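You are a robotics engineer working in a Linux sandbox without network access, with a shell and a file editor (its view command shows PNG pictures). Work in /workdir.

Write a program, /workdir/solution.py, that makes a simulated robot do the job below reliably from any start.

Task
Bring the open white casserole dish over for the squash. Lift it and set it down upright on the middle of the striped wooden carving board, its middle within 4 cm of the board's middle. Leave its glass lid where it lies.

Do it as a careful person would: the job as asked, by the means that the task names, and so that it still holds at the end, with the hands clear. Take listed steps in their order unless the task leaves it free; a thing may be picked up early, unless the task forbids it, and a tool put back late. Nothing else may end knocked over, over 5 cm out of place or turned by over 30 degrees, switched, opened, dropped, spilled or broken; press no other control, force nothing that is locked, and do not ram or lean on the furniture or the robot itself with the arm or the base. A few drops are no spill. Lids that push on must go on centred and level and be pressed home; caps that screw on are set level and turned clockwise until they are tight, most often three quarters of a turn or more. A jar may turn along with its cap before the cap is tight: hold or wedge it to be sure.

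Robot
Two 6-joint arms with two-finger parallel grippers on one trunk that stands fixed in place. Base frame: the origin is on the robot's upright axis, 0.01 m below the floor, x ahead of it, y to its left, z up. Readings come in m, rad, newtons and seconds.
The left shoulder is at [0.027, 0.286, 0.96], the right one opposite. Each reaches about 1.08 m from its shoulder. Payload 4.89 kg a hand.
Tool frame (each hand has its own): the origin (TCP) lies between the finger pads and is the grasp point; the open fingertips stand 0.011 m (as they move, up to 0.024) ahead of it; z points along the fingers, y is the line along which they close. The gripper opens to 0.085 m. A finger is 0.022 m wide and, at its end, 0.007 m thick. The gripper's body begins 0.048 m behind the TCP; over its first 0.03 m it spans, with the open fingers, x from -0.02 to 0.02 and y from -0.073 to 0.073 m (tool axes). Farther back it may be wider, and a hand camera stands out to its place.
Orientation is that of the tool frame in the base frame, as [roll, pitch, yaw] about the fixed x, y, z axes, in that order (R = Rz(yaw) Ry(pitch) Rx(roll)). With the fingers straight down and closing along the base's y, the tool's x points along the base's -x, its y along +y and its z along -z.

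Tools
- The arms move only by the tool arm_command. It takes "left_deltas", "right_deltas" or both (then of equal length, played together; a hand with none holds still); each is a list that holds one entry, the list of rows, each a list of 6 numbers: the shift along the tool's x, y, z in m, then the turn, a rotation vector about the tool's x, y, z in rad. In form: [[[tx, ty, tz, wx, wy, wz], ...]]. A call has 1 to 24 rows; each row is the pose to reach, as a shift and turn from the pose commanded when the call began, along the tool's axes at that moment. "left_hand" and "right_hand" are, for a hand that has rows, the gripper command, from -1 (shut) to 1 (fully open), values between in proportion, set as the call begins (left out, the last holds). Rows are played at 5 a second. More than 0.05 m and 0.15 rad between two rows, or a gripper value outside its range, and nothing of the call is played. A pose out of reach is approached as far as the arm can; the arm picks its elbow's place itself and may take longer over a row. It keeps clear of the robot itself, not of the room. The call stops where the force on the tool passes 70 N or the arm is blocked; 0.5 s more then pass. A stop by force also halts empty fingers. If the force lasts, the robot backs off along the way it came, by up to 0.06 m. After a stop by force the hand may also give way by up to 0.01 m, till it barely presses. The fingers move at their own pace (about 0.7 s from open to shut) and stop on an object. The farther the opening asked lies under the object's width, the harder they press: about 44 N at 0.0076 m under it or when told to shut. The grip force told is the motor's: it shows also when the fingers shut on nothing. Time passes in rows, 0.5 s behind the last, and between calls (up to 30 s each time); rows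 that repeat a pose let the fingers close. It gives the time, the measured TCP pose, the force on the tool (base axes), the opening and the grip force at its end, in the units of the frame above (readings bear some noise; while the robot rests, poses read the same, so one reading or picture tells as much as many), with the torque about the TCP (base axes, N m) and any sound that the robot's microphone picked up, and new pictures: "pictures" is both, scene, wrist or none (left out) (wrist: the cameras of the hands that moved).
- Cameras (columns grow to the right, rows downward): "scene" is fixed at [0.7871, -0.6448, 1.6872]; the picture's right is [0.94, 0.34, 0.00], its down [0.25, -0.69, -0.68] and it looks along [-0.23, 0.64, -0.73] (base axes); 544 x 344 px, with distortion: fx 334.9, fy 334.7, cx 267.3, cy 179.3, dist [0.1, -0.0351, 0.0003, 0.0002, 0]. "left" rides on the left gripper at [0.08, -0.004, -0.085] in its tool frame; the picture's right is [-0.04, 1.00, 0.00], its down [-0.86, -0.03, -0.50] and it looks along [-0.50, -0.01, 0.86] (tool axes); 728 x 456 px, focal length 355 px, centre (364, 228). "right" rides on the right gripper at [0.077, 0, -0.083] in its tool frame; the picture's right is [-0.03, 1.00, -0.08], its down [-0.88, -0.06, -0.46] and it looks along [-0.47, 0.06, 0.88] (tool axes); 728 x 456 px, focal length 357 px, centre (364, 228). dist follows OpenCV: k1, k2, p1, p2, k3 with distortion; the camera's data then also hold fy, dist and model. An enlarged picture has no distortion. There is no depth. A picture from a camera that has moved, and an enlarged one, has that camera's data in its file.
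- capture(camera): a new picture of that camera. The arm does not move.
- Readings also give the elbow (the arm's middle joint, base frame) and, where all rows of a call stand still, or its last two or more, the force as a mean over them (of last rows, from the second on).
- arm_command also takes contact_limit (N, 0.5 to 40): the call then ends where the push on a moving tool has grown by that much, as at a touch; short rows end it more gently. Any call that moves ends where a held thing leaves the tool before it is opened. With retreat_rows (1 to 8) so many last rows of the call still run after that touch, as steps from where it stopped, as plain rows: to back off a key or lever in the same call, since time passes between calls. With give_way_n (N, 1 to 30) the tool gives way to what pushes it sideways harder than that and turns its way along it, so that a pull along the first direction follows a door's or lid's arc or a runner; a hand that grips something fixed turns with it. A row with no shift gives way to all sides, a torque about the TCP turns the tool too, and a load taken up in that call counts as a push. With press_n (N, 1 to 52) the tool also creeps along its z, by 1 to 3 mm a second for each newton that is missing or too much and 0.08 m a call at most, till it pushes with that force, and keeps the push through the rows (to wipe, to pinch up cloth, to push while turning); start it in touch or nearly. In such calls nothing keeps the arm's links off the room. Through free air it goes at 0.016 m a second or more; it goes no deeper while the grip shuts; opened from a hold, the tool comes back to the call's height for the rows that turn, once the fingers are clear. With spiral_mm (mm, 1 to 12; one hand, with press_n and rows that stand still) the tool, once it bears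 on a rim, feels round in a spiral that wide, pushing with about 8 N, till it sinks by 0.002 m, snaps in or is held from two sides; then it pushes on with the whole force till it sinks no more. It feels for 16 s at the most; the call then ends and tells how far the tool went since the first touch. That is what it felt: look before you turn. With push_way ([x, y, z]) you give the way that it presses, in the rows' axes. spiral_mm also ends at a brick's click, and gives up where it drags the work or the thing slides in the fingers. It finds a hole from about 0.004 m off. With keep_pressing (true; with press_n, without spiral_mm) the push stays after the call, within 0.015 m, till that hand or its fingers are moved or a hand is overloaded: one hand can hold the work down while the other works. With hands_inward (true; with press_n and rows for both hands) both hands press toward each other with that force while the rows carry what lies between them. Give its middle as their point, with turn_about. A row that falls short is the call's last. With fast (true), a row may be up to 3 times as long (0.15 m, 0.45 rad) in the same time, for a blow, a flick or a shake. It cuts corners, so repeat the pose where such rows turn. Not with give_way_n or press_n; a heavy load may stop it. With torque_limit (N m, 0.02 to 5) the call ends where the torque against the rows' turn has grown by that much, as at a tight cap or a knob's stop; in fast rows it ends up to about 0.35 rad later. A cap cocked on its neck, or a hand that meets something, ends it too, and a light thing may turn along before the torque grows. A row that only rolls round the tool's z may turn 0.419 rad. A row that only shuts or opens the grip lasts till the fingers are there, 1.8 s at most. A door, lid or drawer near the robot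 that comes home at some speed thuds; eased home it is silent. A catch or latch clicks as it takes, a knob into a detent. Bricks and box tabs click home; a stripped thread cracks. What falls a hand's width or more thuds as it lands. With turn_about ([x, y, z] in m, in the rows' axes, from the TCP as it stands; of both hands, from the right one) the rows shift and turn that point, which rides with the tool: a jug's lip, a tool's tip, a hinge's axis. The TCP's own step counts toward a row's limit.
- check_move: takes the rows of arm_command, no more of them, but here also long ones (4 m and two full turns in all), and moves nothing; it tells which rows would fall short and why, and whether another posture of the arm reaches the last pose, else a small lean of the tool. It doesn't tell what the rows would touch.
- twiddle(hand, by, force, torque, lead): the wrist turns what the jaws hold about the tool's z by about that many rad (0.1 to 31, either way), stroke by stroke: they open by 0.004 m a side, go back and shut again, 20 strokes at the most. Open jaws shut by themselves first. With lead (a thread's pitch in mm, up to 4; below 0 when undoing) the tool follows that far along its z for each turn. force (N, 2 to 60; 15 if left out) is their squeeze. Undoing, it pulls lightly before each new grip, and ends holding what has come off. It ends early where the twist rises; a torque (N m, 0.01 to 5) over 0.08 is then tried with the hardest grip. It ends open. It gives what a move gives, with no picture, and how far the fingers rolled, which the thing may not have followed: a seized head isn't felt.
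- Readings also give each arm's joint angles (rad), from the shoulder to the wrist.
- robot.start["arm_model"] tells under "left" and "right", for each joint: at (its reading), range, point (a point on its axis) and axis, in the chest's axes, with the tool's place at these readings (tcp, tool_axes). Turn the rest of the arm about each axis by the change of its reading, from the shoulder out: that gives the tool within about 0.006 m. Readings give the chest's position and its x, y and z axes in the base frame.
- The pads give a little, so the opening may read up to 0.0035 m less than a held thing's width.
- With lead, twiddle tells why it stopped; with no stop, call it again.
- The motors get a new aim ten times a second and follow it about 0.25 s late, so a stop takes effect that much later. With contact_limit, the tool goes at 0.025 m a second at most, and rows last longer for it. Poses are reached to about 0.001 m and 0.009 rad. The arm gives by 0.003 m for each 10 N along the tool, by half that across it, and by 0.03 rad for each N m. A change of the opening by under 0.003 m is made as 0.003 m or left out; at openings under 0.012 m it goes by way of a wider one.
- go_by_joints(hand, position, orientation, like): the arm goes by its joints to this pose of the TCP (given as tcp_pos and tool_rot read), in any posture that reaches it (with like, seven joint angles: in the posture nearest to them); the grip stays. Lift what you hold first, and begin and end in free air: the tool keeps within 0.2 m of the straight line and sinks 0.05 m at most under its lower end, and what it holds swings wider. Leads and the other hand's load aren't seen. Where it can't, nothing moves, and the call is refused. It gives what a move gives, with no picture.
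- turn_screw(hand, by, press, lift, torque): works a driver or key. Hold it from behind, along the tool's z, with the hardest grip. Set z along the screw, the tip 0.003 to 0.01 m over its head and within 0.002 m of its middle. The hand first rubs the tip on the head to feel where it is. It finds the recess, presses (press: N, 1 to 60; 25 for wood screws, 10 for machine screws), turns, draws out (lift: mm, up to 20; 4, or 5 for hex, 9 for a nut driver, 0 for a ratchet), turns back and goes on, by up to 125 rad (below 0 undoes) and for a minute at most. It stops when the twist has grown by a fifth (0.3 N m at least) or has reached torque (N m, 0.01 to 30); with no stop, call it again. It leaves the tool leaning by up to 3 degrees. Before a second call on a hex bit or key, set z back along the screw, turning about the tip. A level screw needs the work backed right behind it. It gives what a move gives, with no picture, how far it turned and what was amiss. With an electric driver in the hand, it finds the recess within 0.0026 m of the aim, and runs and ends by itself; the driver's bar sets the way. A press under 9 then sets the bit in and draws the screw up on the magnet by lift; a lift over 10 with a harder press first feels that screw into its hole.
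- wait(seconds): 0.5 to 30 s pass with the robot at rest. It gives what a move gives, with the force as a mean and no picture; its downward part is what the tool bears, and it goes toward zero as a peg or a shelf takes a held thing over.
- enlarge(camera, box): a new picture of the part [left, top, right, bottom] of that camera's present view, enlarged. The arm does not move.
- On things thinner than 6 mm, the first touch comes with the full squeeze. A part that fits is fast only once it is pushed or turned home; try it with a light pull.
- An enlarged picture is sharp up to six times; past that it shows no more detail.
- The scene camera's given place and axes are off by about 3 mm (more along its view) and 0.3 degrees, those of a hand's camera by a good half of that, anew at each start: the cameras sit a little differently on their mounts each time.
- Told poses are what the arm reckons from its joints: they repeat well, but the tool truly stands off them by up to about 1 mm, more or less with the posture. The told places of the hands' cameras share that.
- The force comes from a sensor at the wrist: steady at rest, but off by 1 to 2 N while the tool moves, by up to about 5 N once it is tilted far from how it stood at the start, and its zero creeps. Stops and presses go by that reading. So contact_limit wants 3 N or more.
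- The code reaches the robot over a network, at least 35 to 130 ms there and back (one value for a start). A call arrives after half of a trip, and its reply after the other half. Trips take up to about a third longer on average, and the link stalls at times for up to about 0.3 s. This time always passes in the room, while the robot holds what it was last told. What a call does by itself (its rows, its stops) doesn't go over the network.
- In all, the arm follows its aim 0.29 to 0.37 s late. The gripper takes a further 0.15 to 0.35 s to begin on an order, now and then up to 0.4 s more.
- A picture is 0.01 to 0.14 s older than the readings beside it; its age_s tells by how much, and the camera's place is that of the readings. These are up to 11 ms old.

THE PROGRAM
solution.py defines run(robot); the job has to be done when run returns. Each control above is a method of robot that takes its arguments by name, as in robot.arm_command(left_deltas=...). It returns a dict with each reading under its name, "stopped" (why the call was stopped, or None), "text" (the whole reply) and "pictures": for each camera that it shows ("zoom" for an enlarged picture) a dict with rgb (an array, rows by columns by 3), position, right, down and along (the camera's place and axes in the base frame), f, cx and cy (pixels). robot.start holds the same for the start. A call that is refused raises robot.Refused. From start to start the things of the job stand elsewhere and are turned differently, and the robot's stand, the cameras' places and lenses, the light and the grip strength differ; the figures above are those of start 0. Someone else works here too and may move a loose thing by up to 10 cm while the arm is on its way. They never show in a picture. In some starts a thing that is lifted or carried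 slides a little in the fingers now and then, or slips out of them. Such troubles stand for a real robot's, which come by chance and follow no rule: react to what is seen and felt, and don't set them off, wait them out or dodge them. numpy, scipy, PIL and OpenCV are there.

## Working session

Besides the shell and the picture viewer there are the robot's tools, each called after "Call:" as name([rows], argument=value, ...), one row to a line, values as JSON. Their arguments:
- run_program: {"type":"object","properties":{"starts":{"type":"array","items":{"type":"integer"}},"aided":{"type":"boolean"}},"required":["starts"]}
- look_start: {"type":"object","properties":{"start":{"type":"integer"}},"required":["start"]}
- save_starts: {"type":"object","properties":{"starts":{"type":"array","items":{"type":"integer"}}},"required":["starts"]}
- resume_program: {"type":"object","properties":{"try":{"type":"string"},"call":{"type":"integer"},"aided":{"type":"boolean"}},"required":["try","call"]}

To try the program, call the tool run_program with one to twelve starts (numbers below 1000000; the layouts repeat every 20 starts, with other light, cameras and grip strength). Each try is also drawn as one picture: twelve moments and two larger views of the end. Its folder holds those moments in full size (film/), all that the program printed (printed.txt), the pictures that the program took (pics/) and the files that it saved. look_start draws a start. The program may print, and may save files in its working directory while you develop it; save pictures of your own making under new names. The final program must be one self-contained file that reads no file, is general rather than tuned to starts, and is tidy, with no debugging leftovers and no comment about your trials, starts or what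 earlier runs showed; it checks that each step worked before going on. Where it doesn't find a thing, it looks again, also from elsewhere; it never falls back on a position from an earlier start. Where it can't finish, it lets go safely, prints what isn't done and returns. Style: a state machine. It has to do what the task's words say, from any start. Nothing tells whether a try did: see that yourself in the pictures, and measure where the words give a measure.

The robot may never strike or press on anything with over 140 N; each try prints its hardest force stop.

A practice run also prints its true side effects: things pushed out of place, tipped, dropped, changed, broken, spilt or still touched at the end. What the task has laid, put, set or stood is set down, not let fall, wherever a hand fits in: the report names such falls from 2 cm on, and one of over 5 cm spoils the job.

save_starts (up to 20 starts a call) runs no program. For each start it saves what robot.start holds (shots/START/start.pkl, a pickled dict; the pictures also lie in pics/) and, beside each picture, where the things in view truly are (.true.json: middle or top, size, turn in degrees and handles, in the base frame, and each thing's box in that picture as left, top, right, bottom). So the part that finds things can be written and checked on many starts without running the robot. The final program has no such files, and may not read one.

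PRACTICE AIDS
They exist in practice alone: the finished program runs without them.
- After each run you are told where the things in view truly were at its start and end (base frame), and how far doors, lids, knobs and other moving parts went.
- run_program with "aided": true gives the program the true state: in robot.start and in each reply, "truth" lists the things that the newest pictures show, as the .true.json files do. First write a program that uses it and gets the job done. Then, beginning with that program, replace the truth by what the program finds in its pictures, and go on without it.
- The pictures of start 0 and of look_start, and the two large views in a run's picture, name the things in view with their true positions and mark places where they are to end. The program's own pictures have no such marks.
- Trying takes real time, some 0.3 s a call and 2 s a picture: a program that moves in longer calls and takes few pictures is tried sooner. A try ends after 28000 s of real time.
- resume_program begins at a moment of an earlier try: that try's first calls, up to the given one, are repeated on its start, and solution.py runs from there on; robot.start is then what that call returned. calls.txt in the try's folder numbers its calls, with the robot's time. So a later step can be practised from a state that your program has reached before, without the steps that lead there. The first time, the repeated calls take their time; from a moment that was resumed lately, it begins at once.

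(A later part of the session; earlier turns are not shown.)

View /workdir/pics/m_scene0.png

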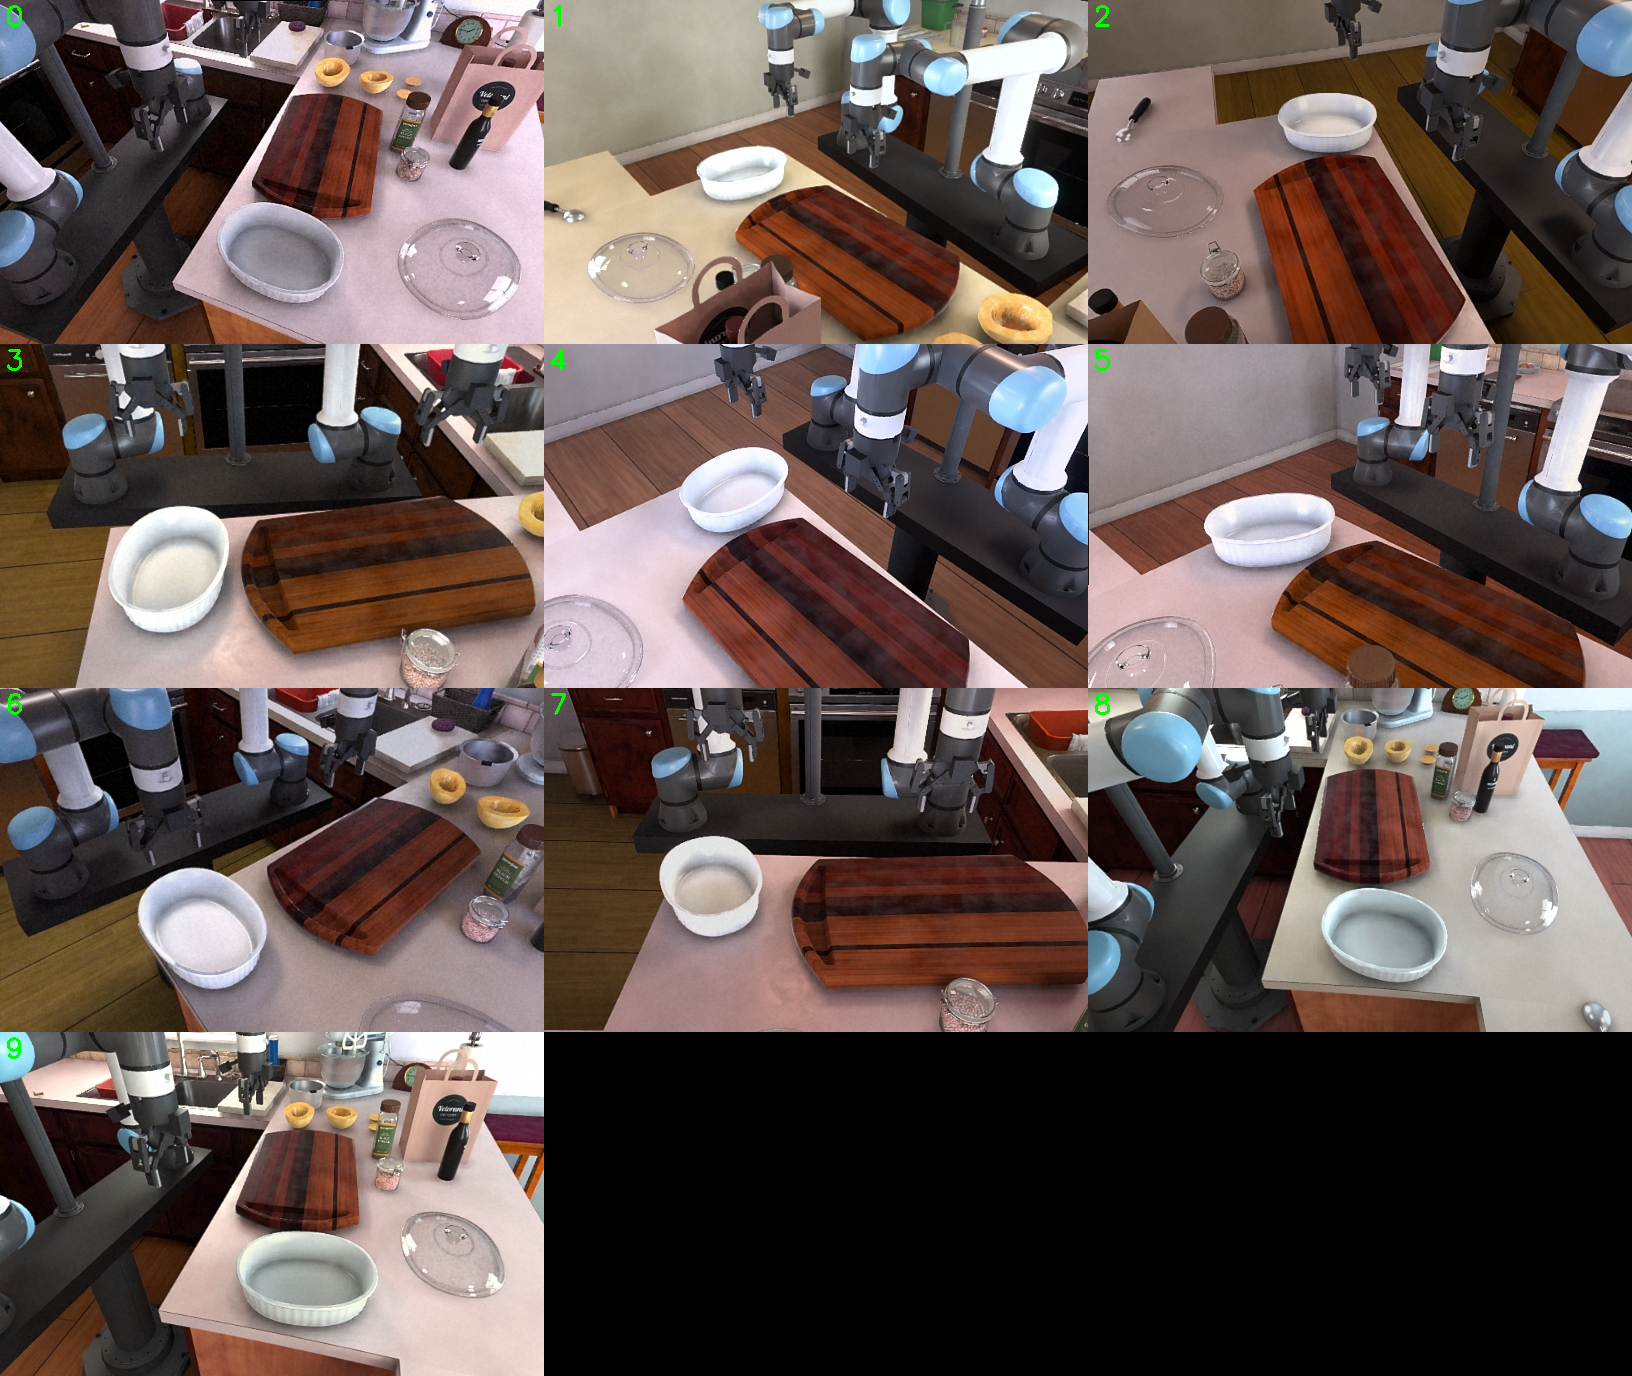

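View /workdir/pics/m_scene1.png

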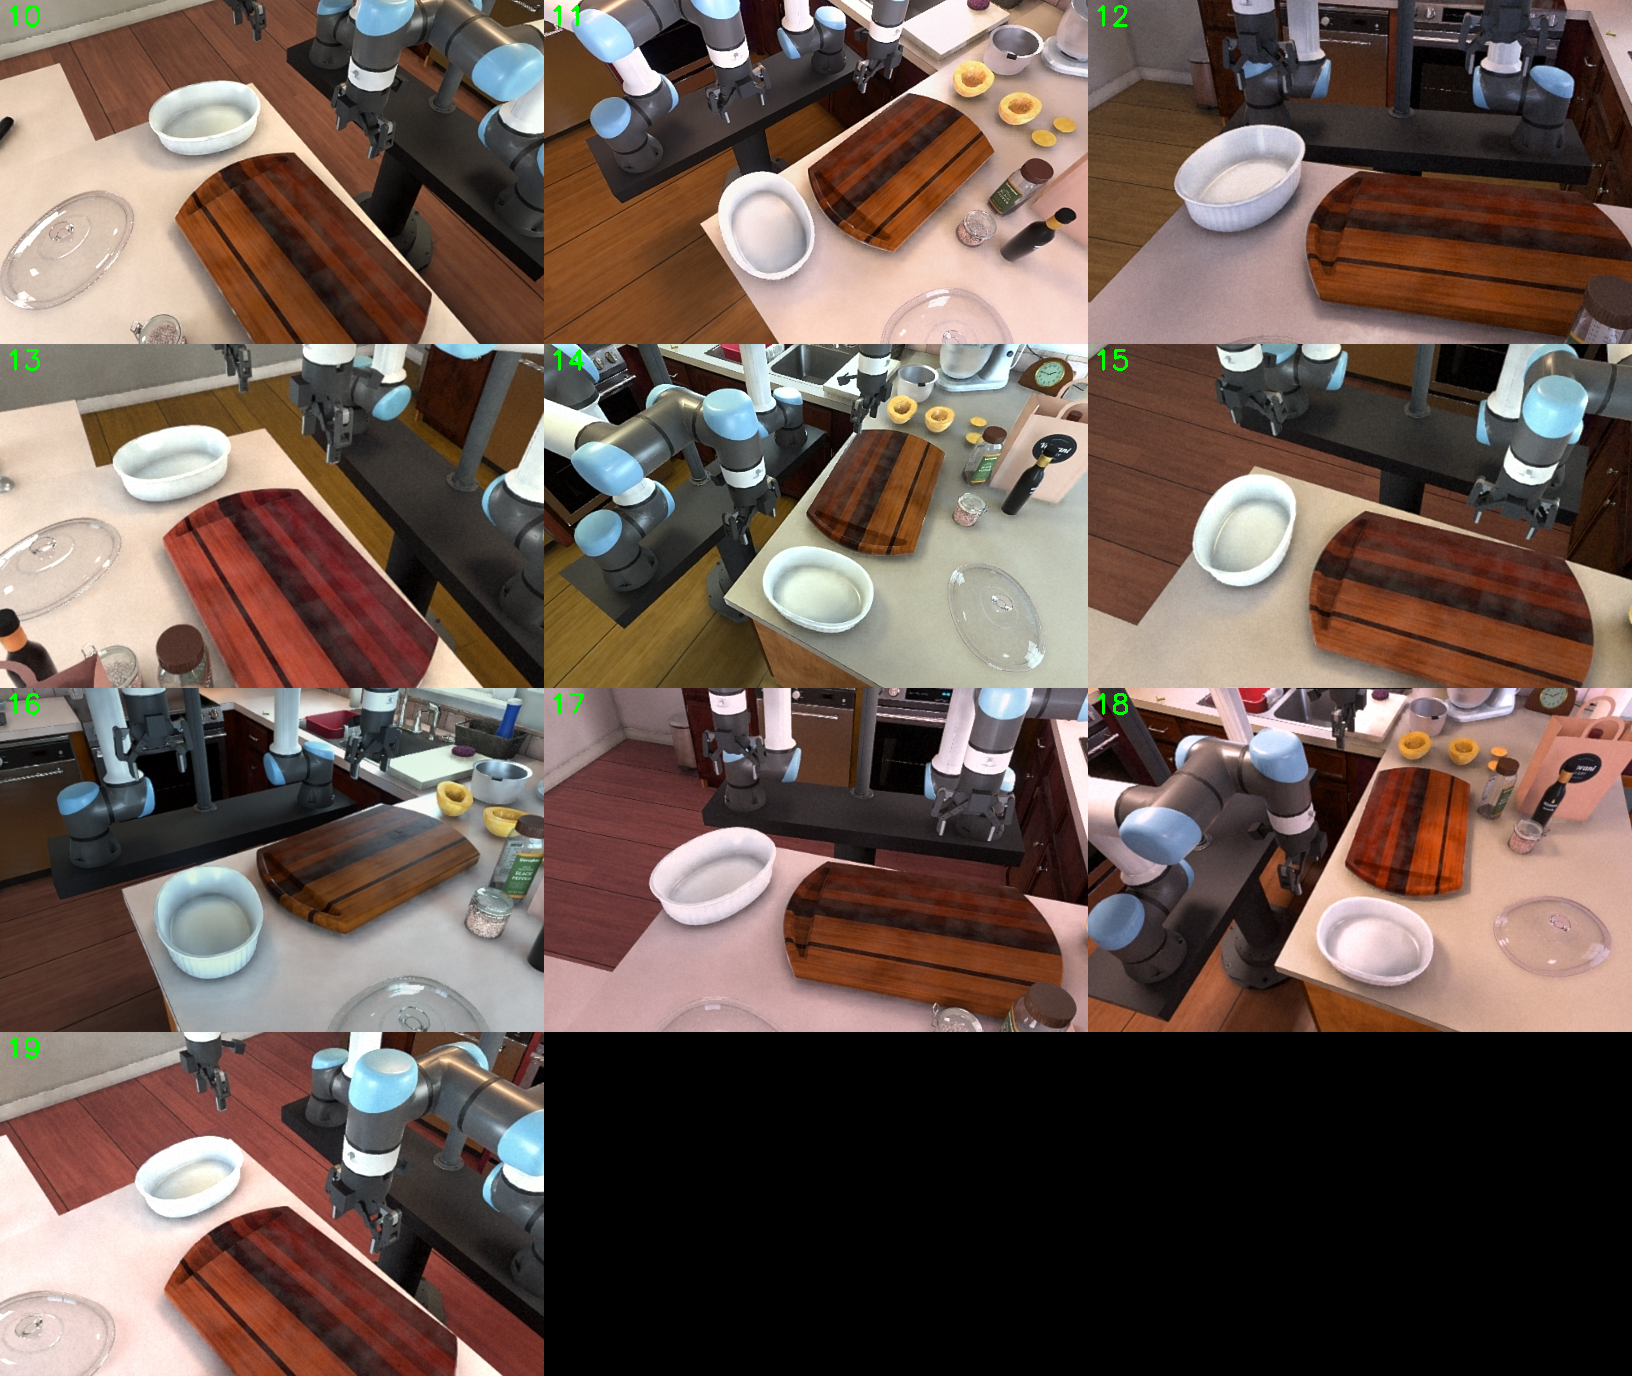

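View /workdir/pics/m_right1.png

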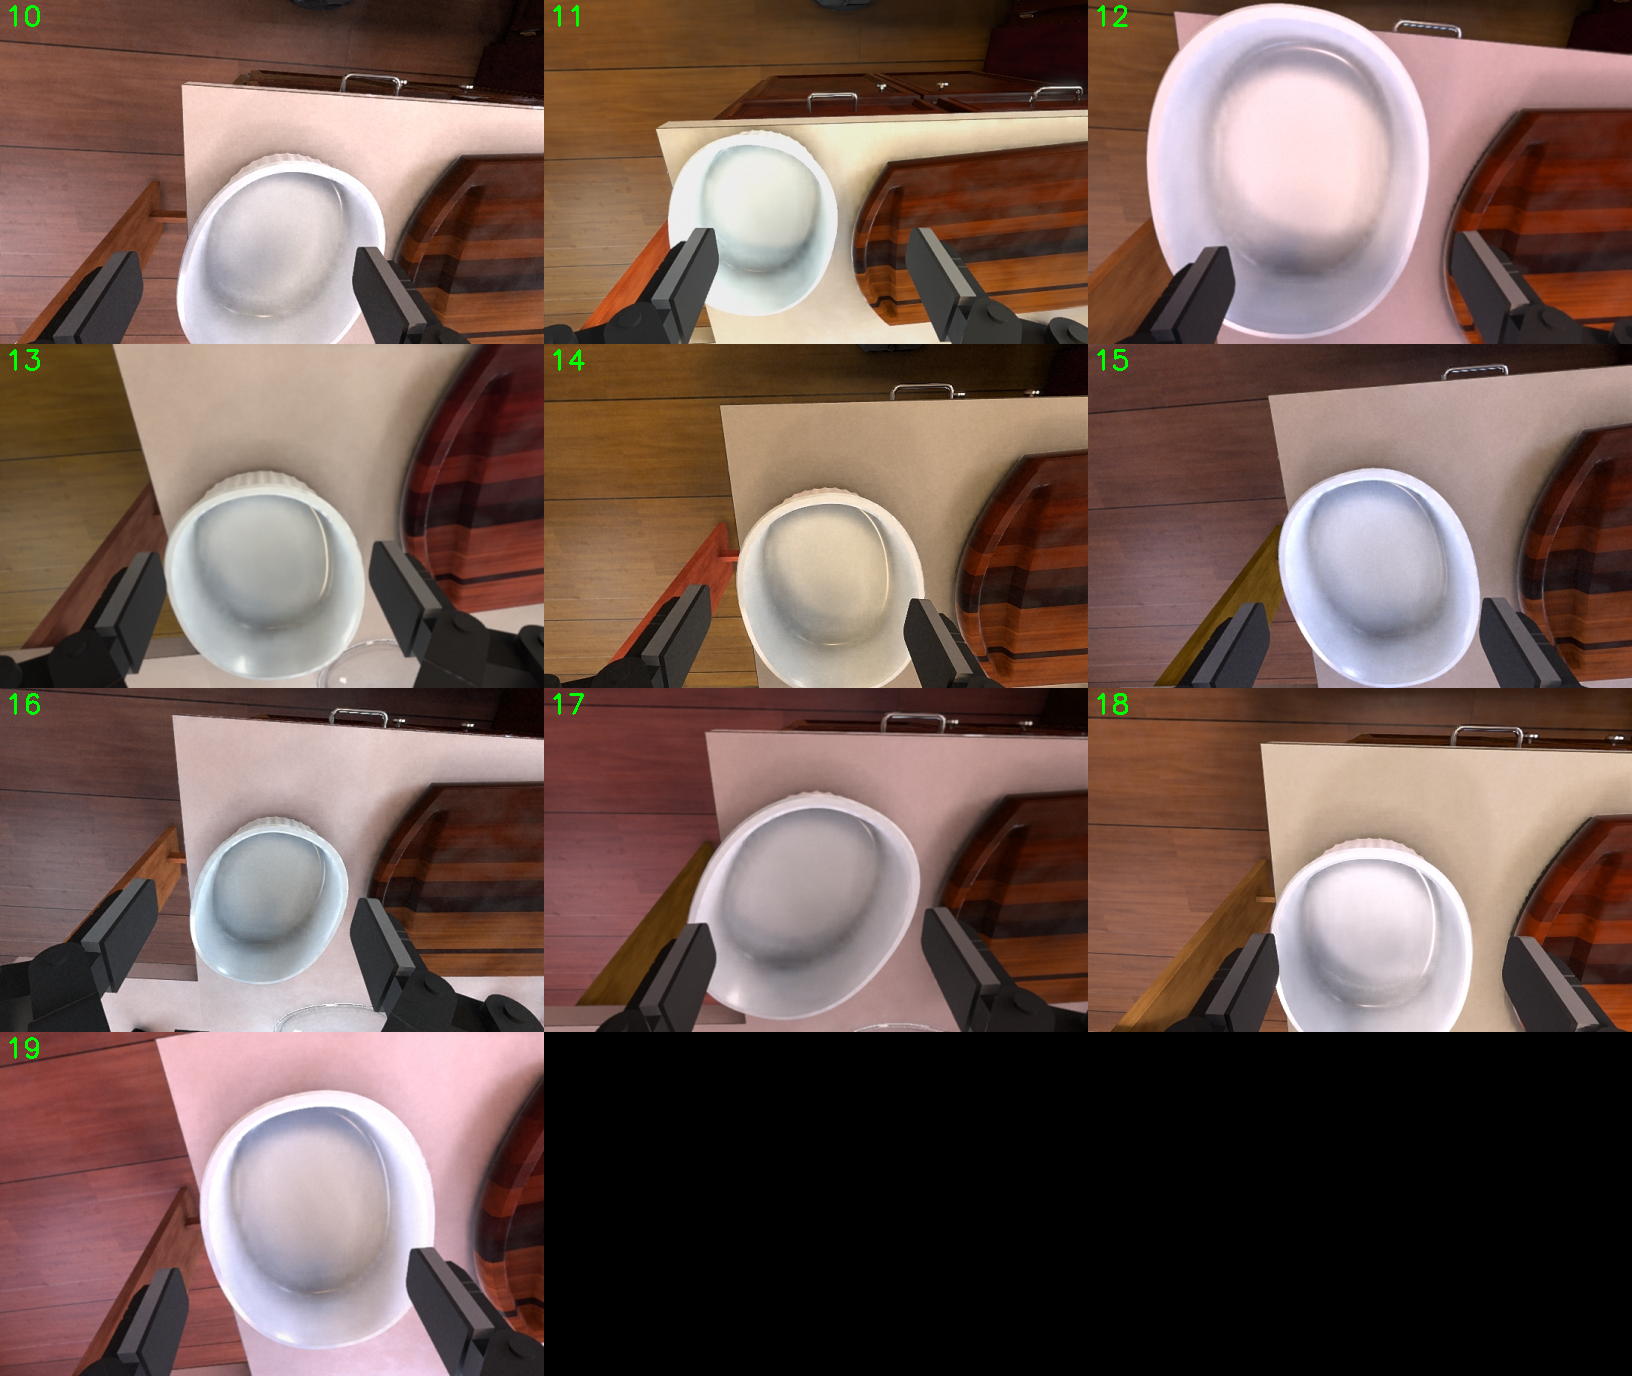

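```bash
cd /workdir; python3 -c "
import pickle,json,numpy as np
for i in range(20):
    s=pickle.load(open(f'shots/{i}/start.pkl','rb'))
    p=s['pictures']
    print(i,s['left_tcp_pos'],s['left_tool_rot'],s['right_tcp_pos'],s['right_tool_rot'],p['scene']['position'].round(2),p['scene']['f'],p['scene']['rgb'].shape[:2],p['scene'].get('model'),p['right']['f'],'dist' in p['right'],s['chest position'][2])
"
```

```text
0 [0.435, 0.1904, 1.2578] [-3.142, 0.002, -3.14] [0.4242, -0.212, 1.2603] [3.14, 0.0, 3.142] [ 0.79 -0.64  1.69] 334.9 (344, 544) radial 357.4 False 0.9601
1 [0.5188, 0.2118, 1.1404] [-3.14, 0.0, -3.142] [0.531, -0.1803, 1.1387] [-3.14, -0.002, 3.14] [1.19 1.05 1.71] 471.0 (344, 544) radial 437.7 False 0.96
2 [0.5019, 0.2499, 1.2236] [3.14, 0.0, 3.141] [0.5069, -0.2386, 1.182] [3.141, 0.0, -3.142] [0.86 0.7  1.67] 377.5 (344, 544) radial 391.3 False 0.9601
3 [0.533, 0.3938, 1.2189] [-3.141, 0.0, 3.141] [0.45, -0.1496, 1.2137] [-3.141, 0.002, 3.14] [1.25 0.01 1.65] 461.8 (344, 544) radial 372.5 False 0.9601
4 [0.5334, 0.1727, 1.1877] [-3.141, 0.002, -3.141] [0.4977, -0.2578, 1.1773] [-3.141, 0.002, 3.141] [1.   0.53 1.71] 433.4 (344, 544) radial 415.4 False 0.9601
5 [0.489, 0.2749, 1.2334] [3.142, 0.0, -3.142] [0.3748, -0.0994, 1.2407] [3.142, 0.0, 3.142] [1.14 0.77 1.57] 457.2 (344, 544) radial 402.0 False 0.96
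6 [0.507, 0.2397, 1.1678] [-3.141, 0.0, 3.141] [0.5235, -0.2005, 1.1631] [3.141, 0.0, 3.141] [ 1.09 -0.37  1.66] 389.8 (344, 544) radial 425.9 False 0.9601
7 [0.5368, 0.2809, 1.1527] [-3.142, -0.003, -3.138] [0.4484, -0.1552, 1.2122] [-3.141, 0.002, -3.141] [1.32 0.05 1.62] 457.2 (344, 544) radial 422.3 False 0.9601
8 [0.4398, 0.1788, 1.2299] [3.142, -0.002, -3.141] [0.4418, -0.1723, 1.2335] [3.14, 0.002, 3.142] [ 0.69 -0.72  1.69] 345.9 (344, 544) radial 400.4 False 0.9598
9 [0.5155, 0.2202, 1.1663] [3.142, 0.002, 3.141] [0.5194, -0.2117, 1.1998] [-3.141, 0.0, 3.14] [ 0.91 -0.7   1.55] 356.0 (344, 544) radial 403.5 False 0.96
10 [0.5236, 0.1999, 1.1715] [3.142, 0.0, 3.142] [0.4984, -0.2568, 1.1639] [3.142, 0.001, 3.141] [0.97 0.59 1.79] 427.4 (344, 544) radial 379.7 False 0.9599
11 [0.5133, 0.2259, 1.1437] [3.141, 0.0, -3.14] [0.4519, -0.1427, 1.2144] [-3.141, 0.0, -3.141] [ 1.01 -0.34  1.83] 345.6 (344, 544) radial 358.4 False 0.9598
12 [0.5203, 0.209, 1.2134] [-3.141, -0.002, -3.14] [0.5056, -0.2414, 1.1456] [-3.142, 0.0, -3.142] [1.37 0.1  1.55] 480.5 (344, 544) radial 410.0 False 0.96
13 [0.5161, 0.2191, 1.2206] [-3.141, 0.0, 3.141] [0.5248, -0.1968, 1.1475] [-3.141, 0.002, -3.141] [0.84 0.8  1.66] 466.4 (344, 544) radial 396.9 False 0.96
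14 [0.5227, 0.2034, 1.1835] [3.14, 0.0, 3.141] [0.5023, -0.2474, 1.164] [3.142, 0.0, 3.141] [ 0.87 -0.54  1.73] 324.7 (344, 544) radial 376.2 False 0.9599
15 [0.5621, 0.3427, 1.1422] [-3.141, 0.0, -3.141] [0.5266, -0.1913, 1.1746] [3.141, 0.0, -3.142] [1.13 0.29 1.84] 461.8 (344, 544) radial 389.8 False 0.96
16 [0.5577, 0.2422, 1.141] [-3.141, -0.002, -3.14] [0.4958, -0.2621, 1.2167] [3.14, 0.0, 3.14] [ 1.3  -0.42  1.54] 405.5 (344, 544) radial 370.5 False 0.96
17 [0.6022, 0.2768, 1.1546] [3.141, 0.0, -3.141] [0.5006, -0.2502, 1.1782] [3.14, -0.002, 3.14] [1.39 0.12 1.7 ] 438.6 (344, 544) radial 385.0 False 0.96
18 [0.4474, 0.1574, 1.2207] [-3.14, 0.0, 3.141] [0.4915, -0.2696, 1.156] [3.141, -0.002, -3.141] [ 0.73 -0.65  1.71] 331.5 (344, 544) radial 415.8 False 0.96
19 [0.5768, 0.26, 1.1672] [-3.141, 0.0, 3.141] [0.5607, -0.2667, 1.1374] [-3.142, 0.0, 3.142] [0.96 0.59 1.74] 453.2 (344, 544) radial 421.9 False 0.9599
```

```bash
cd /workdir; cat > solution.py <<'EOF'
import numpy as np, pickle
from scipy.spatial.transform import Rotation as Rot
H=("left","right")
def down(yaw=0,pitch=0):
    return Rot.from_euler('z',yaw).as_matrix()@Rot.from_euler('y',pitch).as_matrix()@np.diag([-1.,1,-1])
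class A:
    def __init__(s,robot):
        s.r=robot; s.last=robot.start; s.n=0
    def pose(s,h):
        return np.array(s.last[h+'_tcp_pos']),Rot.from_euler('xyz',s.last[h+'_tool_rot']).as_matrix()
    def show(s,tag):
        l=s.last
        print(tag,'t',l['clock'],'stop',l['stopped'])
        for h in H: print('   ',h,l[h+'_tcp_pos'],l[h+'_tool_rot'],'F',l[h+'_ft_force'],'T',l[h+'_wrist_torque'],l[h+'_opening'],l[h+'_gripper_force'])
        for t in l.get('truth',[]) or []:
            if t['name']=='casserole dish': print('    ',t)
    def move(s,goals,step=0.04,grip=None,hold=0,tag='',**kw):
        d={}
        n=1
        for h,(p,R) in goals.items():
            p0,R0=s.pose(h)
            t=R0.T@(np.array(p)-p0); w=Rot.from_matrix(R0.T@R).as_rotvec() if R is not None else np.zeros(3)
            d[h]=np.r_[t,w]; n=max(n,int(np.ceil(np.linalg.norm(t)/step)),int(np.ceil(np.linalg.norm(w)/0.12)))
        n=min(n,24-hold)
        for h in d:
            kw[h+'_deltas']=[[list(map(float,d[h]*min(1,(i+1)/n))) for i in range(n+hold)]]
            if grip is not None: kw[h+'_hand']=grip
        s.last=s.r.arm_command(**kw); s.show(tag)
        if s.last.get('pictures'):
            pickle.dump(s.last,open(f'{s.n:02d}_{tag}.pkl','wb')); s.n+=1
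    def shift(s,v,**kw):
        s.move({h:(s.pose(h)[0]+v,None) for h in H},**kw)
def run(robot):
    a=A(robot)
    T=robot.start['truth']
    dish=[t for t in T if t['name']=='casserole dish'][0]
    board=[t for t in T if t['name']=='carving board' and 'top' in t][0]
    a.move({'left':([0.62,0.2,1.40],down(0,0.25)),'right':([0.62,-0.2,1.40],down(0,0.25))},pictures='both',tag='survey')
    print(a.last['text'])
    dish=[t for t in a.last['truth'] if t['name']=='casserole dish'][0]
    for k in range(2):
        c=np.array(dish['centre']); yaw=np.radians((dish['yaw']+90)%180-90); top=dish['foot_top_z'][1]
        n=np.array([-np.sin(yaw),np.cos(yaw),0]); b=dish['size'][1]/2-0.006
        g={'left':c+n*b,'right':c-n*b}
        a.move({h:([*g[h][:2],top+[0.15,0.06][k]],down(yaw)) for h in H},pictures='both',grip=0.1,tag='hover')
        dish=[t for t in a.last['truth'] if t['name']=='casserole dish'][0]
    a.move({h:([*g[h][:2],top-0.009],down(yaw)) for h in H},contact_limit=8,pictures='both',tag='down')
    a.shift([0,0,0],grip=-1,tag='shut',pictures='both')
    print(a.last['text'])
    a.shift([0,0,0.02],step=0.01,hold=3,tag='lift1')
    a.shift([0,0,0.04],step=0.01,hold=3,tag='lift2',pictures='both')
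    print(a.last['text'])
    v=np.array(board['top'])-c; v[2]=0
    a.shift(v,step=0.025,hold=2,tag='carry',pictures='both')
    a.shift([0,0,-0.04],step=0.004,contact_limit=5,tag='lower',pictures='both')
    print(a.last['text'])
    a.last=robot.wait(seconds=0.5); a.show('wait')
    a.shift([0,0,0],grip=0.1,tag='open')
    a.shift([0,0,0.12],tag='up',pictures='both')
    a.move({'left':([0.62,0.35,1.40],down(0,0.25)),'right':([0.62,0.0,1.40],down(0,0.25))},grip=1,pictures='both',tag='check')
EOF
```

```text
(no output)
```

Call:
run_program(starts=[0], aided=true)

```text
start 0: the program ran to its end; ended at 29 s after 13 calls; force stops 0; side effects: none; picture: runs/002_start0/film.png
truly, at the start (base frame, m): casserole dish middle [0.667, -0.23, 0.965], turned 175.0 degrees; carving board top [0.676, 0.222, 0.964], turned 93.0 degrees; carving board middle [0.677, 0.212, 0.944], turned 93.0 degrees
truly, at the end (base frame, m): casserole dish middle [0.676, 0.224, 1.005], turned 174.0 degrees; carving board top [0.676, 0.222, 0.964], turned 93.0 degrees; carving board middle [0.677, 0.212, 0.944], turned 93.0 degrees; pepper jar cap middle [0.915, 0.309, 1.112], turned -2.0 degrees; pepper jar middle [0.915, 0.309, 1.022], turned -2.0 degrees; salt jar clasp middle [0.933, 0.156, 1.009], turned to 0.0 degrees (shut 0.0, open 100.0); salt jar lid middle [0.949, 0.195, 1.004], turned to -0.0 degrees (shut 0.0, open 125.0); salt jar middle [0.949, 0.196, 0.96], turned -22.0 degrees; squash half middle [0.605, 0.631, 0.965], turned 47.0 degrees; squash half middle [0.782, 0.635, 0.957], turned 36.0 degrees; oil bottle cap middle [1.09, 0.29, 1.161], turned 56.0 degrees
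truly, parts that move: salt jar clasp turns from 0 (shut) to 100 (open) degrees: 0 at the start, 0 to 0 on the way, 0 at the end; salt jar lid turns from 0 (shut) to 125 (open) degrees: -0 at the start, -0 to -0 on the way, -0 at the end
orce: [-0.6, 4.8, -6.8]
left_wrist_torque: [-1.38, 0.04, -0.04]
left_opening: 0.0132
left_gripper_force: 41.8
left_joint angles: [-0.077, 0.318, 0.0, 1.433, 1.744, 1.545, -0.166]
left_elbow: [0.1932, 0.4228, 1.3641]
right_tcp_pos: [0.6669, 0.1191, 1.0362]
right_tool_rot: [3.11, 0.002, 3.051]
right_ft_force: [0.5, -4.9, -6.4]
right_wrist_torque: [1.42, -0.04, -0.05]
right_opening: 0.0164
right_gripper_force: 42.8
right_joint angles: [0.553, 0.792, 0.0, 0.731, 1.546, 1.546, 0.644]
right_elbow: [0.314, -0.2551, 1.2579]
left joints allow a turn about the tool's z of: [2.793, -3.142]
right joints allow a turn about the tool's z of: [2.269, -3.665]
chest position: [0.0004, 0.0, 0.9601]
chest axes: [[1.0, 0.0, -0.0003], [0.0, 1.0, -0.0001], [0.0003, 0.0001, 1.0]]
stopped in row 6 (right hand): the force on the tool changed by as much as was asked; the commanded pose now lies on the row's line, as far along as the tool got
wait t 24.4 stop None
    left [0.6855, 0.3273, 1.0506] [-3.119, 0.002, 3.056] F [0.1, 4.2, -6.5] T [-1.34, 0.07, 0.01] 0.0136 42.1
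    right [0.6671, 0.1187, 1.0359] [3.117, 0.005, 3.053] F [-0.4, -4.0, -6.3] T [1.35, -0.12, 0.04] 0.0164 43.8
     {'name': 'casserole dish', 'centre': [0.676, 0.224, 1.011], 'size': [0.301, 0.225, 0.083], 'yaw': 174.0, 'tilt': 4, 'foot_top_z': [0.962, 1.06]}
open t 26.0 stop None
    left [0.6861, 0.3262, 1.0506] [-3.138, 0.003, 3.057] F [-0.4, 0.2, -0.1] T [-0.04, -0.05, -0.01] 0.0468 0.0
    right [0.6657, 0.1181, 1.0354] [3.142, 0.001, 3.052] F [0.2, 0.4, -0.2] T [-0.05, 0.04, -0.01] 0.0468 0.1
     {'name': 'casserole dish', 'centre': [0.676, 0.224, 1.005], 'size': [0.301, 0.225, 0.083], 'yaw': 174.0, 'tilt': 0, 'foot_top_z': [0.964, 1.046]}
up t 27.7 stop None
    left [0.6854, 0.3258, 1.1706] [-3.138, 0.003, 3.057] F [-0.7, 0.3, -0.1] T [-0.05, -0.11, -0.02] 0.0468 0.0
    right [0.6656, 0.1178, 1.1463] [3.136, 0.009, 3.053] F [0.2, 0.3, 0.5] T [-0.06, 0.07, -0.02] 0.0468 0.0
     {'name': 'casserole dish', 'centre': [0.676, 0.224, 1.005], 'size': [0.301, 0.225, 0.083], 'yaw': 174.0, 'tilt': 0, 'foot_top_z': [0.964, 1.046]}
check t 29.3 stop None
    left [0.6776, 0.3286, 1.1996] [3.138, -0.032, 3.065] F [-0.5, -0.1, 0.2] T [0.0, -0.08, -0.02] 0.0848 0.0
    right [0.6615, 0.1119, 1.1555] [3.133, 0.0, 3.06] F [0.1, -0.3, 0.1] T [0.04, 0.02, -0.03] 0.0848 0.0
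     {'name': 'casserole dish', 'centre': [0.676, 0.224, 1.005], 'size': [0.301, 0.225, 0.083], 'yaw': 174.0, 'tilt': 0, 'foot_top_z': [0.964, 1.046]}
```

```bash
cd /workdir; ls runs/002_start0 runs/002_start0/pics; grep -v "elbow\|chest\|_tcp_pos\|_tool_rot\|_ft_force\|_wrist_t\|_opening\|_gripper_f" runs/002_start0/printed.txt | sed "s/'name': 'casserole dish', //; s/'size': \[[^]]*\], //" | head -70; cut -c1-200 runs/002_start0/calls.txt; python3 -c "
import pickle,glob
print(pickle.load(open(sorted(glob.glob('runs/002_start0/*check.pkl'))[-1],'rb'))['text'][-600:])"
```

```text
runs/002_start0:
00_survey.pkl
01_hover.pkl
02_hover.pkl
03_down.pkl
04_shut.pkl
05_lift2.pkl
06_carry.pkl
07_lower.pkl
08_up.pkl
09_check.pkl
calls.txt
film
film.png
pics
printed.txt
solution.py

runs/002_start0/pics:
000_left.json
000_left.png
000_right.json
000_right.png
000_scene.json
000_scene.png
001_left.json
001_left.png
001_right.json
001_right.png
001_scene.json
001_scene.png
002_left.json
002_left.png
002_right.json
002_right.png
002_scene.json
002_scene.png
003_left.json
003_left.png
003_right.json
003_right.png
003_scene.json
003_scene.png
004_left.json
004_left.png
004_right.json
004_right.png
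004_scene.json
004_scene.png
005_left.json
005_left.png
005_right.json
005_right.png
005_scene.json
005_scene.png
007_left.json
007_left.png
007_right.json
007_right.png
007_scene.json
007_scene.png
008_left.json
008_left.png
008_right.json
008_right.png
008_scene.json
008_scene.png
009_left.json
009_left.png
009_right.json
009_right.png
009_scene.json
009_scene.png
012_left.json
012_left.png
012_right.json
012_right.png
012_scene.json
012_scene.png
013_left.json
013_left.png
013_right.json
013_right.png
013_scene.json
013_scene.png
survey t 2.4 stop None
    left [0.571, 0.1978, 1.3616] [-3.142, -0.18, 3.142] F [-0.7, 0.4, 0.0] T [-0.06, -0.11, 0.0] 0.0852 0.1
    right [0.5703, -0.2033, 1.3632] [3.142, -0.187, -3.139] F [0.5, 0.2, -0.2] T [-0.01, 0.08, 0.0] 0.0852 0.1
     {'centre': [0.667, -0.23, 0.965], 'yaw': 175.0, 'tilt': 0, 'foot_top_z': [0.924, 1.006]}
clock: 2.4
left_joint angles: [0.155, 0.583, 0.0, 0.105, 0.511, 1.543, 0.154]
left hand out of reach, approached as far as the arm can: row 6 (row 6: joint 3 at its end (1 is at the shoulder); short by 0.029 m and 0.035 rad)
right_joint angles: [0.145, 0.62, 0.0, 0.024, 0.459, 1.545, 0.141]
right hand out of reach, approached as far as the arm can: row 6 (row 6: joint 3 at its end (1 is at the shoulder); short by 0.028 m and 0.035 rad)
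left joints allow a turn about the tool's z of: [3.142, -2.793]
right joints allow a turn about the tool's z of: [2.793, -3.142]
hover t 5.2 stop None
    left [0.656, -0.0672, 1.1911] [-3.135, -0.032, 3.067] F [-0.9, 0.9, 0.4] T [-0.13, -0.13, 0.01] 0.0472 0.1
    right [0.6481, -0.3229, 1.1769] [3.138, -0.018, 3.061] F [0.6, 0.1, 0.3] T [0.0, 0.1, 0.01] 0.0472 0.1
     {'centre': [0.667, -0.23, 0.965], 'yaw': 175.0, 'tilt': 0, 'foot_top_z': [0.924, 1.006]}
hover t 6.8 stop None
    left [0.6774, -0.1239, 1.0659] [3.14, -0.001, 3.058] F [-0.9, 0.3, 0.5] T [-0.05, -0.13, -0.01] 0.0472 0.0
    right [0.6577, -0.3362, 1.0663] [-3.138, -0.003, 3.053] F [0.1, 0.1, 0.4] T [-0.01, 0.03, 0.01] 0.0472 0.1
     {'centre': [0.667, -0.23, 0.965], 'yaw': 175.0, 'tilt': 0, 'foot_top_z': [0.924, 1.006]}
down t 10.3 stop None
    left [0.6765, -0.1236, 0.9976] [-3.141, 0.0, 3.058] F [-0.5, -0.1, 0.5] T [0.0, -0.08, 0.0] 0.0472 0.0
    right [0.6577, -0.3361, 0.9964] [3.142, 0.005, 3.053] F [0.6, 0.2, 0.9] T [-0.03, 0.1, 0.0] 0.0472 0.0
     {'centre': [0.667, -0.23, 0.965], 'yaw': 175.0, 'tilt': 0, 'foot_top_z': [0.924, 1.006]}
shut t 11.9 stop None
    left [0.6764, -0.1258, 0.9981] [-3.098, 0.0, 3.056] F [-0.6, -2.8, 0.3] T [-1.42, 0.04, 0.03] 0.0144 42.2
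    right [0.658, -0.3346, 0.9963] [3.094, 0.007, 3.054] F [0.4, 3.3, 0.7] T [1.53, -0.21, 0.0] 0.0144 42.1
     {'centre': [0.667, -0.23, 0.965], 'yaw': 175.0, 'tilt': 0, 'foot_top_z': [0.924, 1.006]}
clock: 11.9
left_mean force: [-0.82, -1.51, 0.33]
left_joint angles: [0.55, 0.833, 0.0, 0.761, 1.613, 1.532, 0.463]
right_mean force: [0.42, 2.08, 0.48]
right_joint angles: [-0.101, 0.276, 0.0, 1.637, 1.918, 1.524, -0.014]
left joints allow a turn about the tool's z of: [3.491, -2.443]
right joints allow a turn about the tool's z of: [2.967, -2.967]
lift1 t 14.0 stop None
    left [0.6765, -0.1256, 1.018] [-3.101, -0.002, 3.056] F [0.2, -2.5, -7.5] T [-1.36, 0.11, 0.02] 0.0144 43.1
    right [0.6583, -0.3346, 1.0166] [3.097, 0.005, 3.054] F [-0.2, 3.1, -6.6] T [1.41, -0.12, 0.0] 0.0144 42.3
     {'centre': [0.667, -0.23, 0.985], 'yaw': 175.0, 'tilt': 0, 'foot_top_z': [0.943, 1.027]}
lift2 t 16.4 stop None
    left [0.6775, -0.1256, 1.0585] [-3.126, 0.0, 3.055] F [-0.1, 5.3, -7.5] T [-1.32, 0.05, -0.05] 0.0148 44.4
    right [0.6589, -0.3346, 1.0578] [3.119, 0.005, 3.052] F [-0.2, -4.8, -6.2] T [1.41, -0.09, 0.01] 0.0148 42.8
     {'centre': [0.668, -0.23, 1.026], 'yaw': 174.0, 'tilt': 0, 'foot_top_z': [0.984, 1.068]}
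clock: 16.4
left_mean force: [0.05, 4.86, -7.17]
left_joint angles: [0.557, 0.867, 0.0, 0.538, 1.412, 1.557, 0.469]
right_mean force: [-0.28, -4.21, -6.07]
right_joint angles: [-0.091, 0.241, 0.0, 1.517, 1.765, 1.548, -0.002]
left joints allow a turn about the tool's z of: [3.491, -2.443]
right joints allow a turn about the tool's z of: [2.967, -2.967]
carry t 21.4 stop None
    left [0.6858, 0.3274, 1.064] [-3.124, 0.0, 3.055] F [-0.6, 3.9, -6.7] T [-1.32, 0.03, -0.07] 0.0136 41.9
    right [0.6667, 0.1188, 1.0485] [3.119, 0.003, 3.051] F [0.2, -4.1, -6.0] T [1.45, -0.08, -0.06] 0.0164 43.7
     {'centre': [0.676, 0.225, 1.024], 'yaw': 174.0, 'tilt': 4, 'foot_top_z': [0.974, 1.073]}
lower t 23.3 stop stopped in row 6 (right hand): the force on the tool changed by as much as was asked; the commanded pose now lies on the row's line, as far along as the tool got
    left [0.6859, 0.3278, 1.0508] [-3.114, -0.004, 3.055] F [-0.6, 4.8, -6.8] T [-1.38, 0.04, -0.04] 0.0132 41.8
    right [0.6669, 0.1191, 1.0362] [3.11, 0.002, 3.051] F [0.5, -4.9, -6.4] T [1.42, -0.04, -0.05] 0.0164 42.8
     {'centre': [0.676, 0.225, 1.011], 'yaw': 174.0, 'tilt': 4, 'foot_top_z': [0.962, 1.06]}
clock: 23.3
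left_joint angles: [-0.077, 0.318, 0.0, 1.433, 1.744, 1.545, -0.166]
right_joint angles: [0.553, 0.792, 0.0, 0.731, 1.546, 1.546, 0.644]
left joints allow a turn about the tool's z of: [2.793, -3.142]
right joints allow a turn about the tool's z of: [2.269, -3.665]
stopped in row 6 (right hand): the force on the tool changed by as much as was asked; the commanded pose now lies on the row's line, as far along as the tool got
wait t 24.4 stop None
    left [0.6855, 0.3273, 1.0506] [-3.119, 0.002, 3.056] F [0.1, 4.2, -6.5] T [-1.34, 0.07, 0.01] 0.0136 42.1
    right [0.6671, 0.1187, 1.0359] [3.117, 0.005, 3.053] F [-0.4, -4.0, -6.3] T [1.35, -0.12, 0.04] 0.0164 43.8
     {'centre': [0.676, 0.224, 1.011], 'yaw': 174.0, 'tilt': 4, 'foot_top_z': [0.962, 1.06]}
open t 26.0 stop None
    left [0.6861, 0.3262, 1.0506] [-3.138, 0.003, 3.057] F [-0.4, 0.2, -0.1] T [-0.04, -0.05, -0.01] 0.0468 0.0
    right [0.6657, 0.1181, 1.0354] [3.142, 0.001, 3.052] F [0.2, 0.4, -0.2] T [-0.05, 0.04, -0.01] 0.0468 0.1
1 2.4 s arm_command
2 5.2 s arm_command
3 6.8 s arm_command
4 10.3 s arm_command
5 11.9 s arm_command
6 14.0 s arm_command
7 16.4 s arm_command
8 21.4 s arm_command
9 23.3 s arm_command
10 24.4 s wait
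11 26.0 s arm_command
12 27.7 s arm_command
13 29.3 s arm_command
_force: [0.1, -0.3, 0.1]
right_wrist_torque: [0.04, 0.02, -0.03]
right_opening: 0.0848
right_gripper_force: 0.0
right_joint angles: [0.555, 0.993, 0.0, 0.026, 1.026, 1.564, 0.637]
right_elbow: [0.3587, -0.227, 1.1921]
right hand out of reach, approached as far as the arm can: row 1 (row 1: joint 3 at its end (1 is at the shoulder); short by 0.024 m and 0.035 rad)
left joints allow a turn about the tool's z of: [2.793, -3.142]
right joints allow a turn about the tool's z of: [2.269, -3.665]
chest position: [0.0001, -0.0001, 0.9601]
chest axes: [[1.0, 0.0, 0.0], [0.0, 1.0, 0.0], [0.0, 0.0, 1.0]]
```

View /workdir/runs/002_start0/film.png

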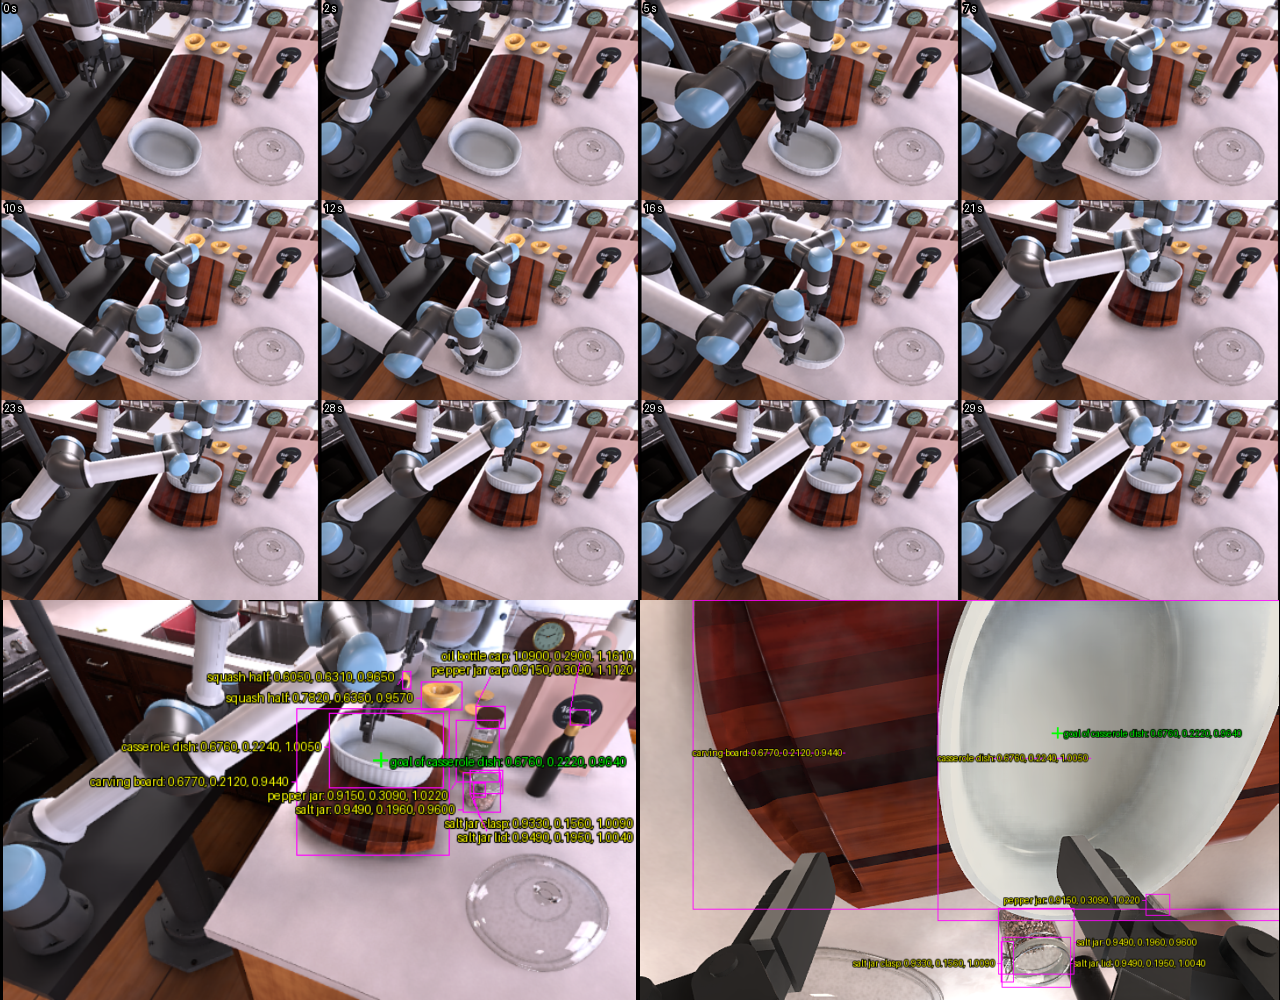

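```bash
cd /workdir; python3 -c "
import cv2,numpy as np
r=lambda n:cv2.imread(f'runs/002_start0/pics/{n}.png')
cv2.imwrite('pics/a.png',np.vstack([np.hstack([r(f'{i:03d}_right'),r(f'{i:03d}_left')]) for i in (1,3,8)]))"
```

```text
(no output)
```

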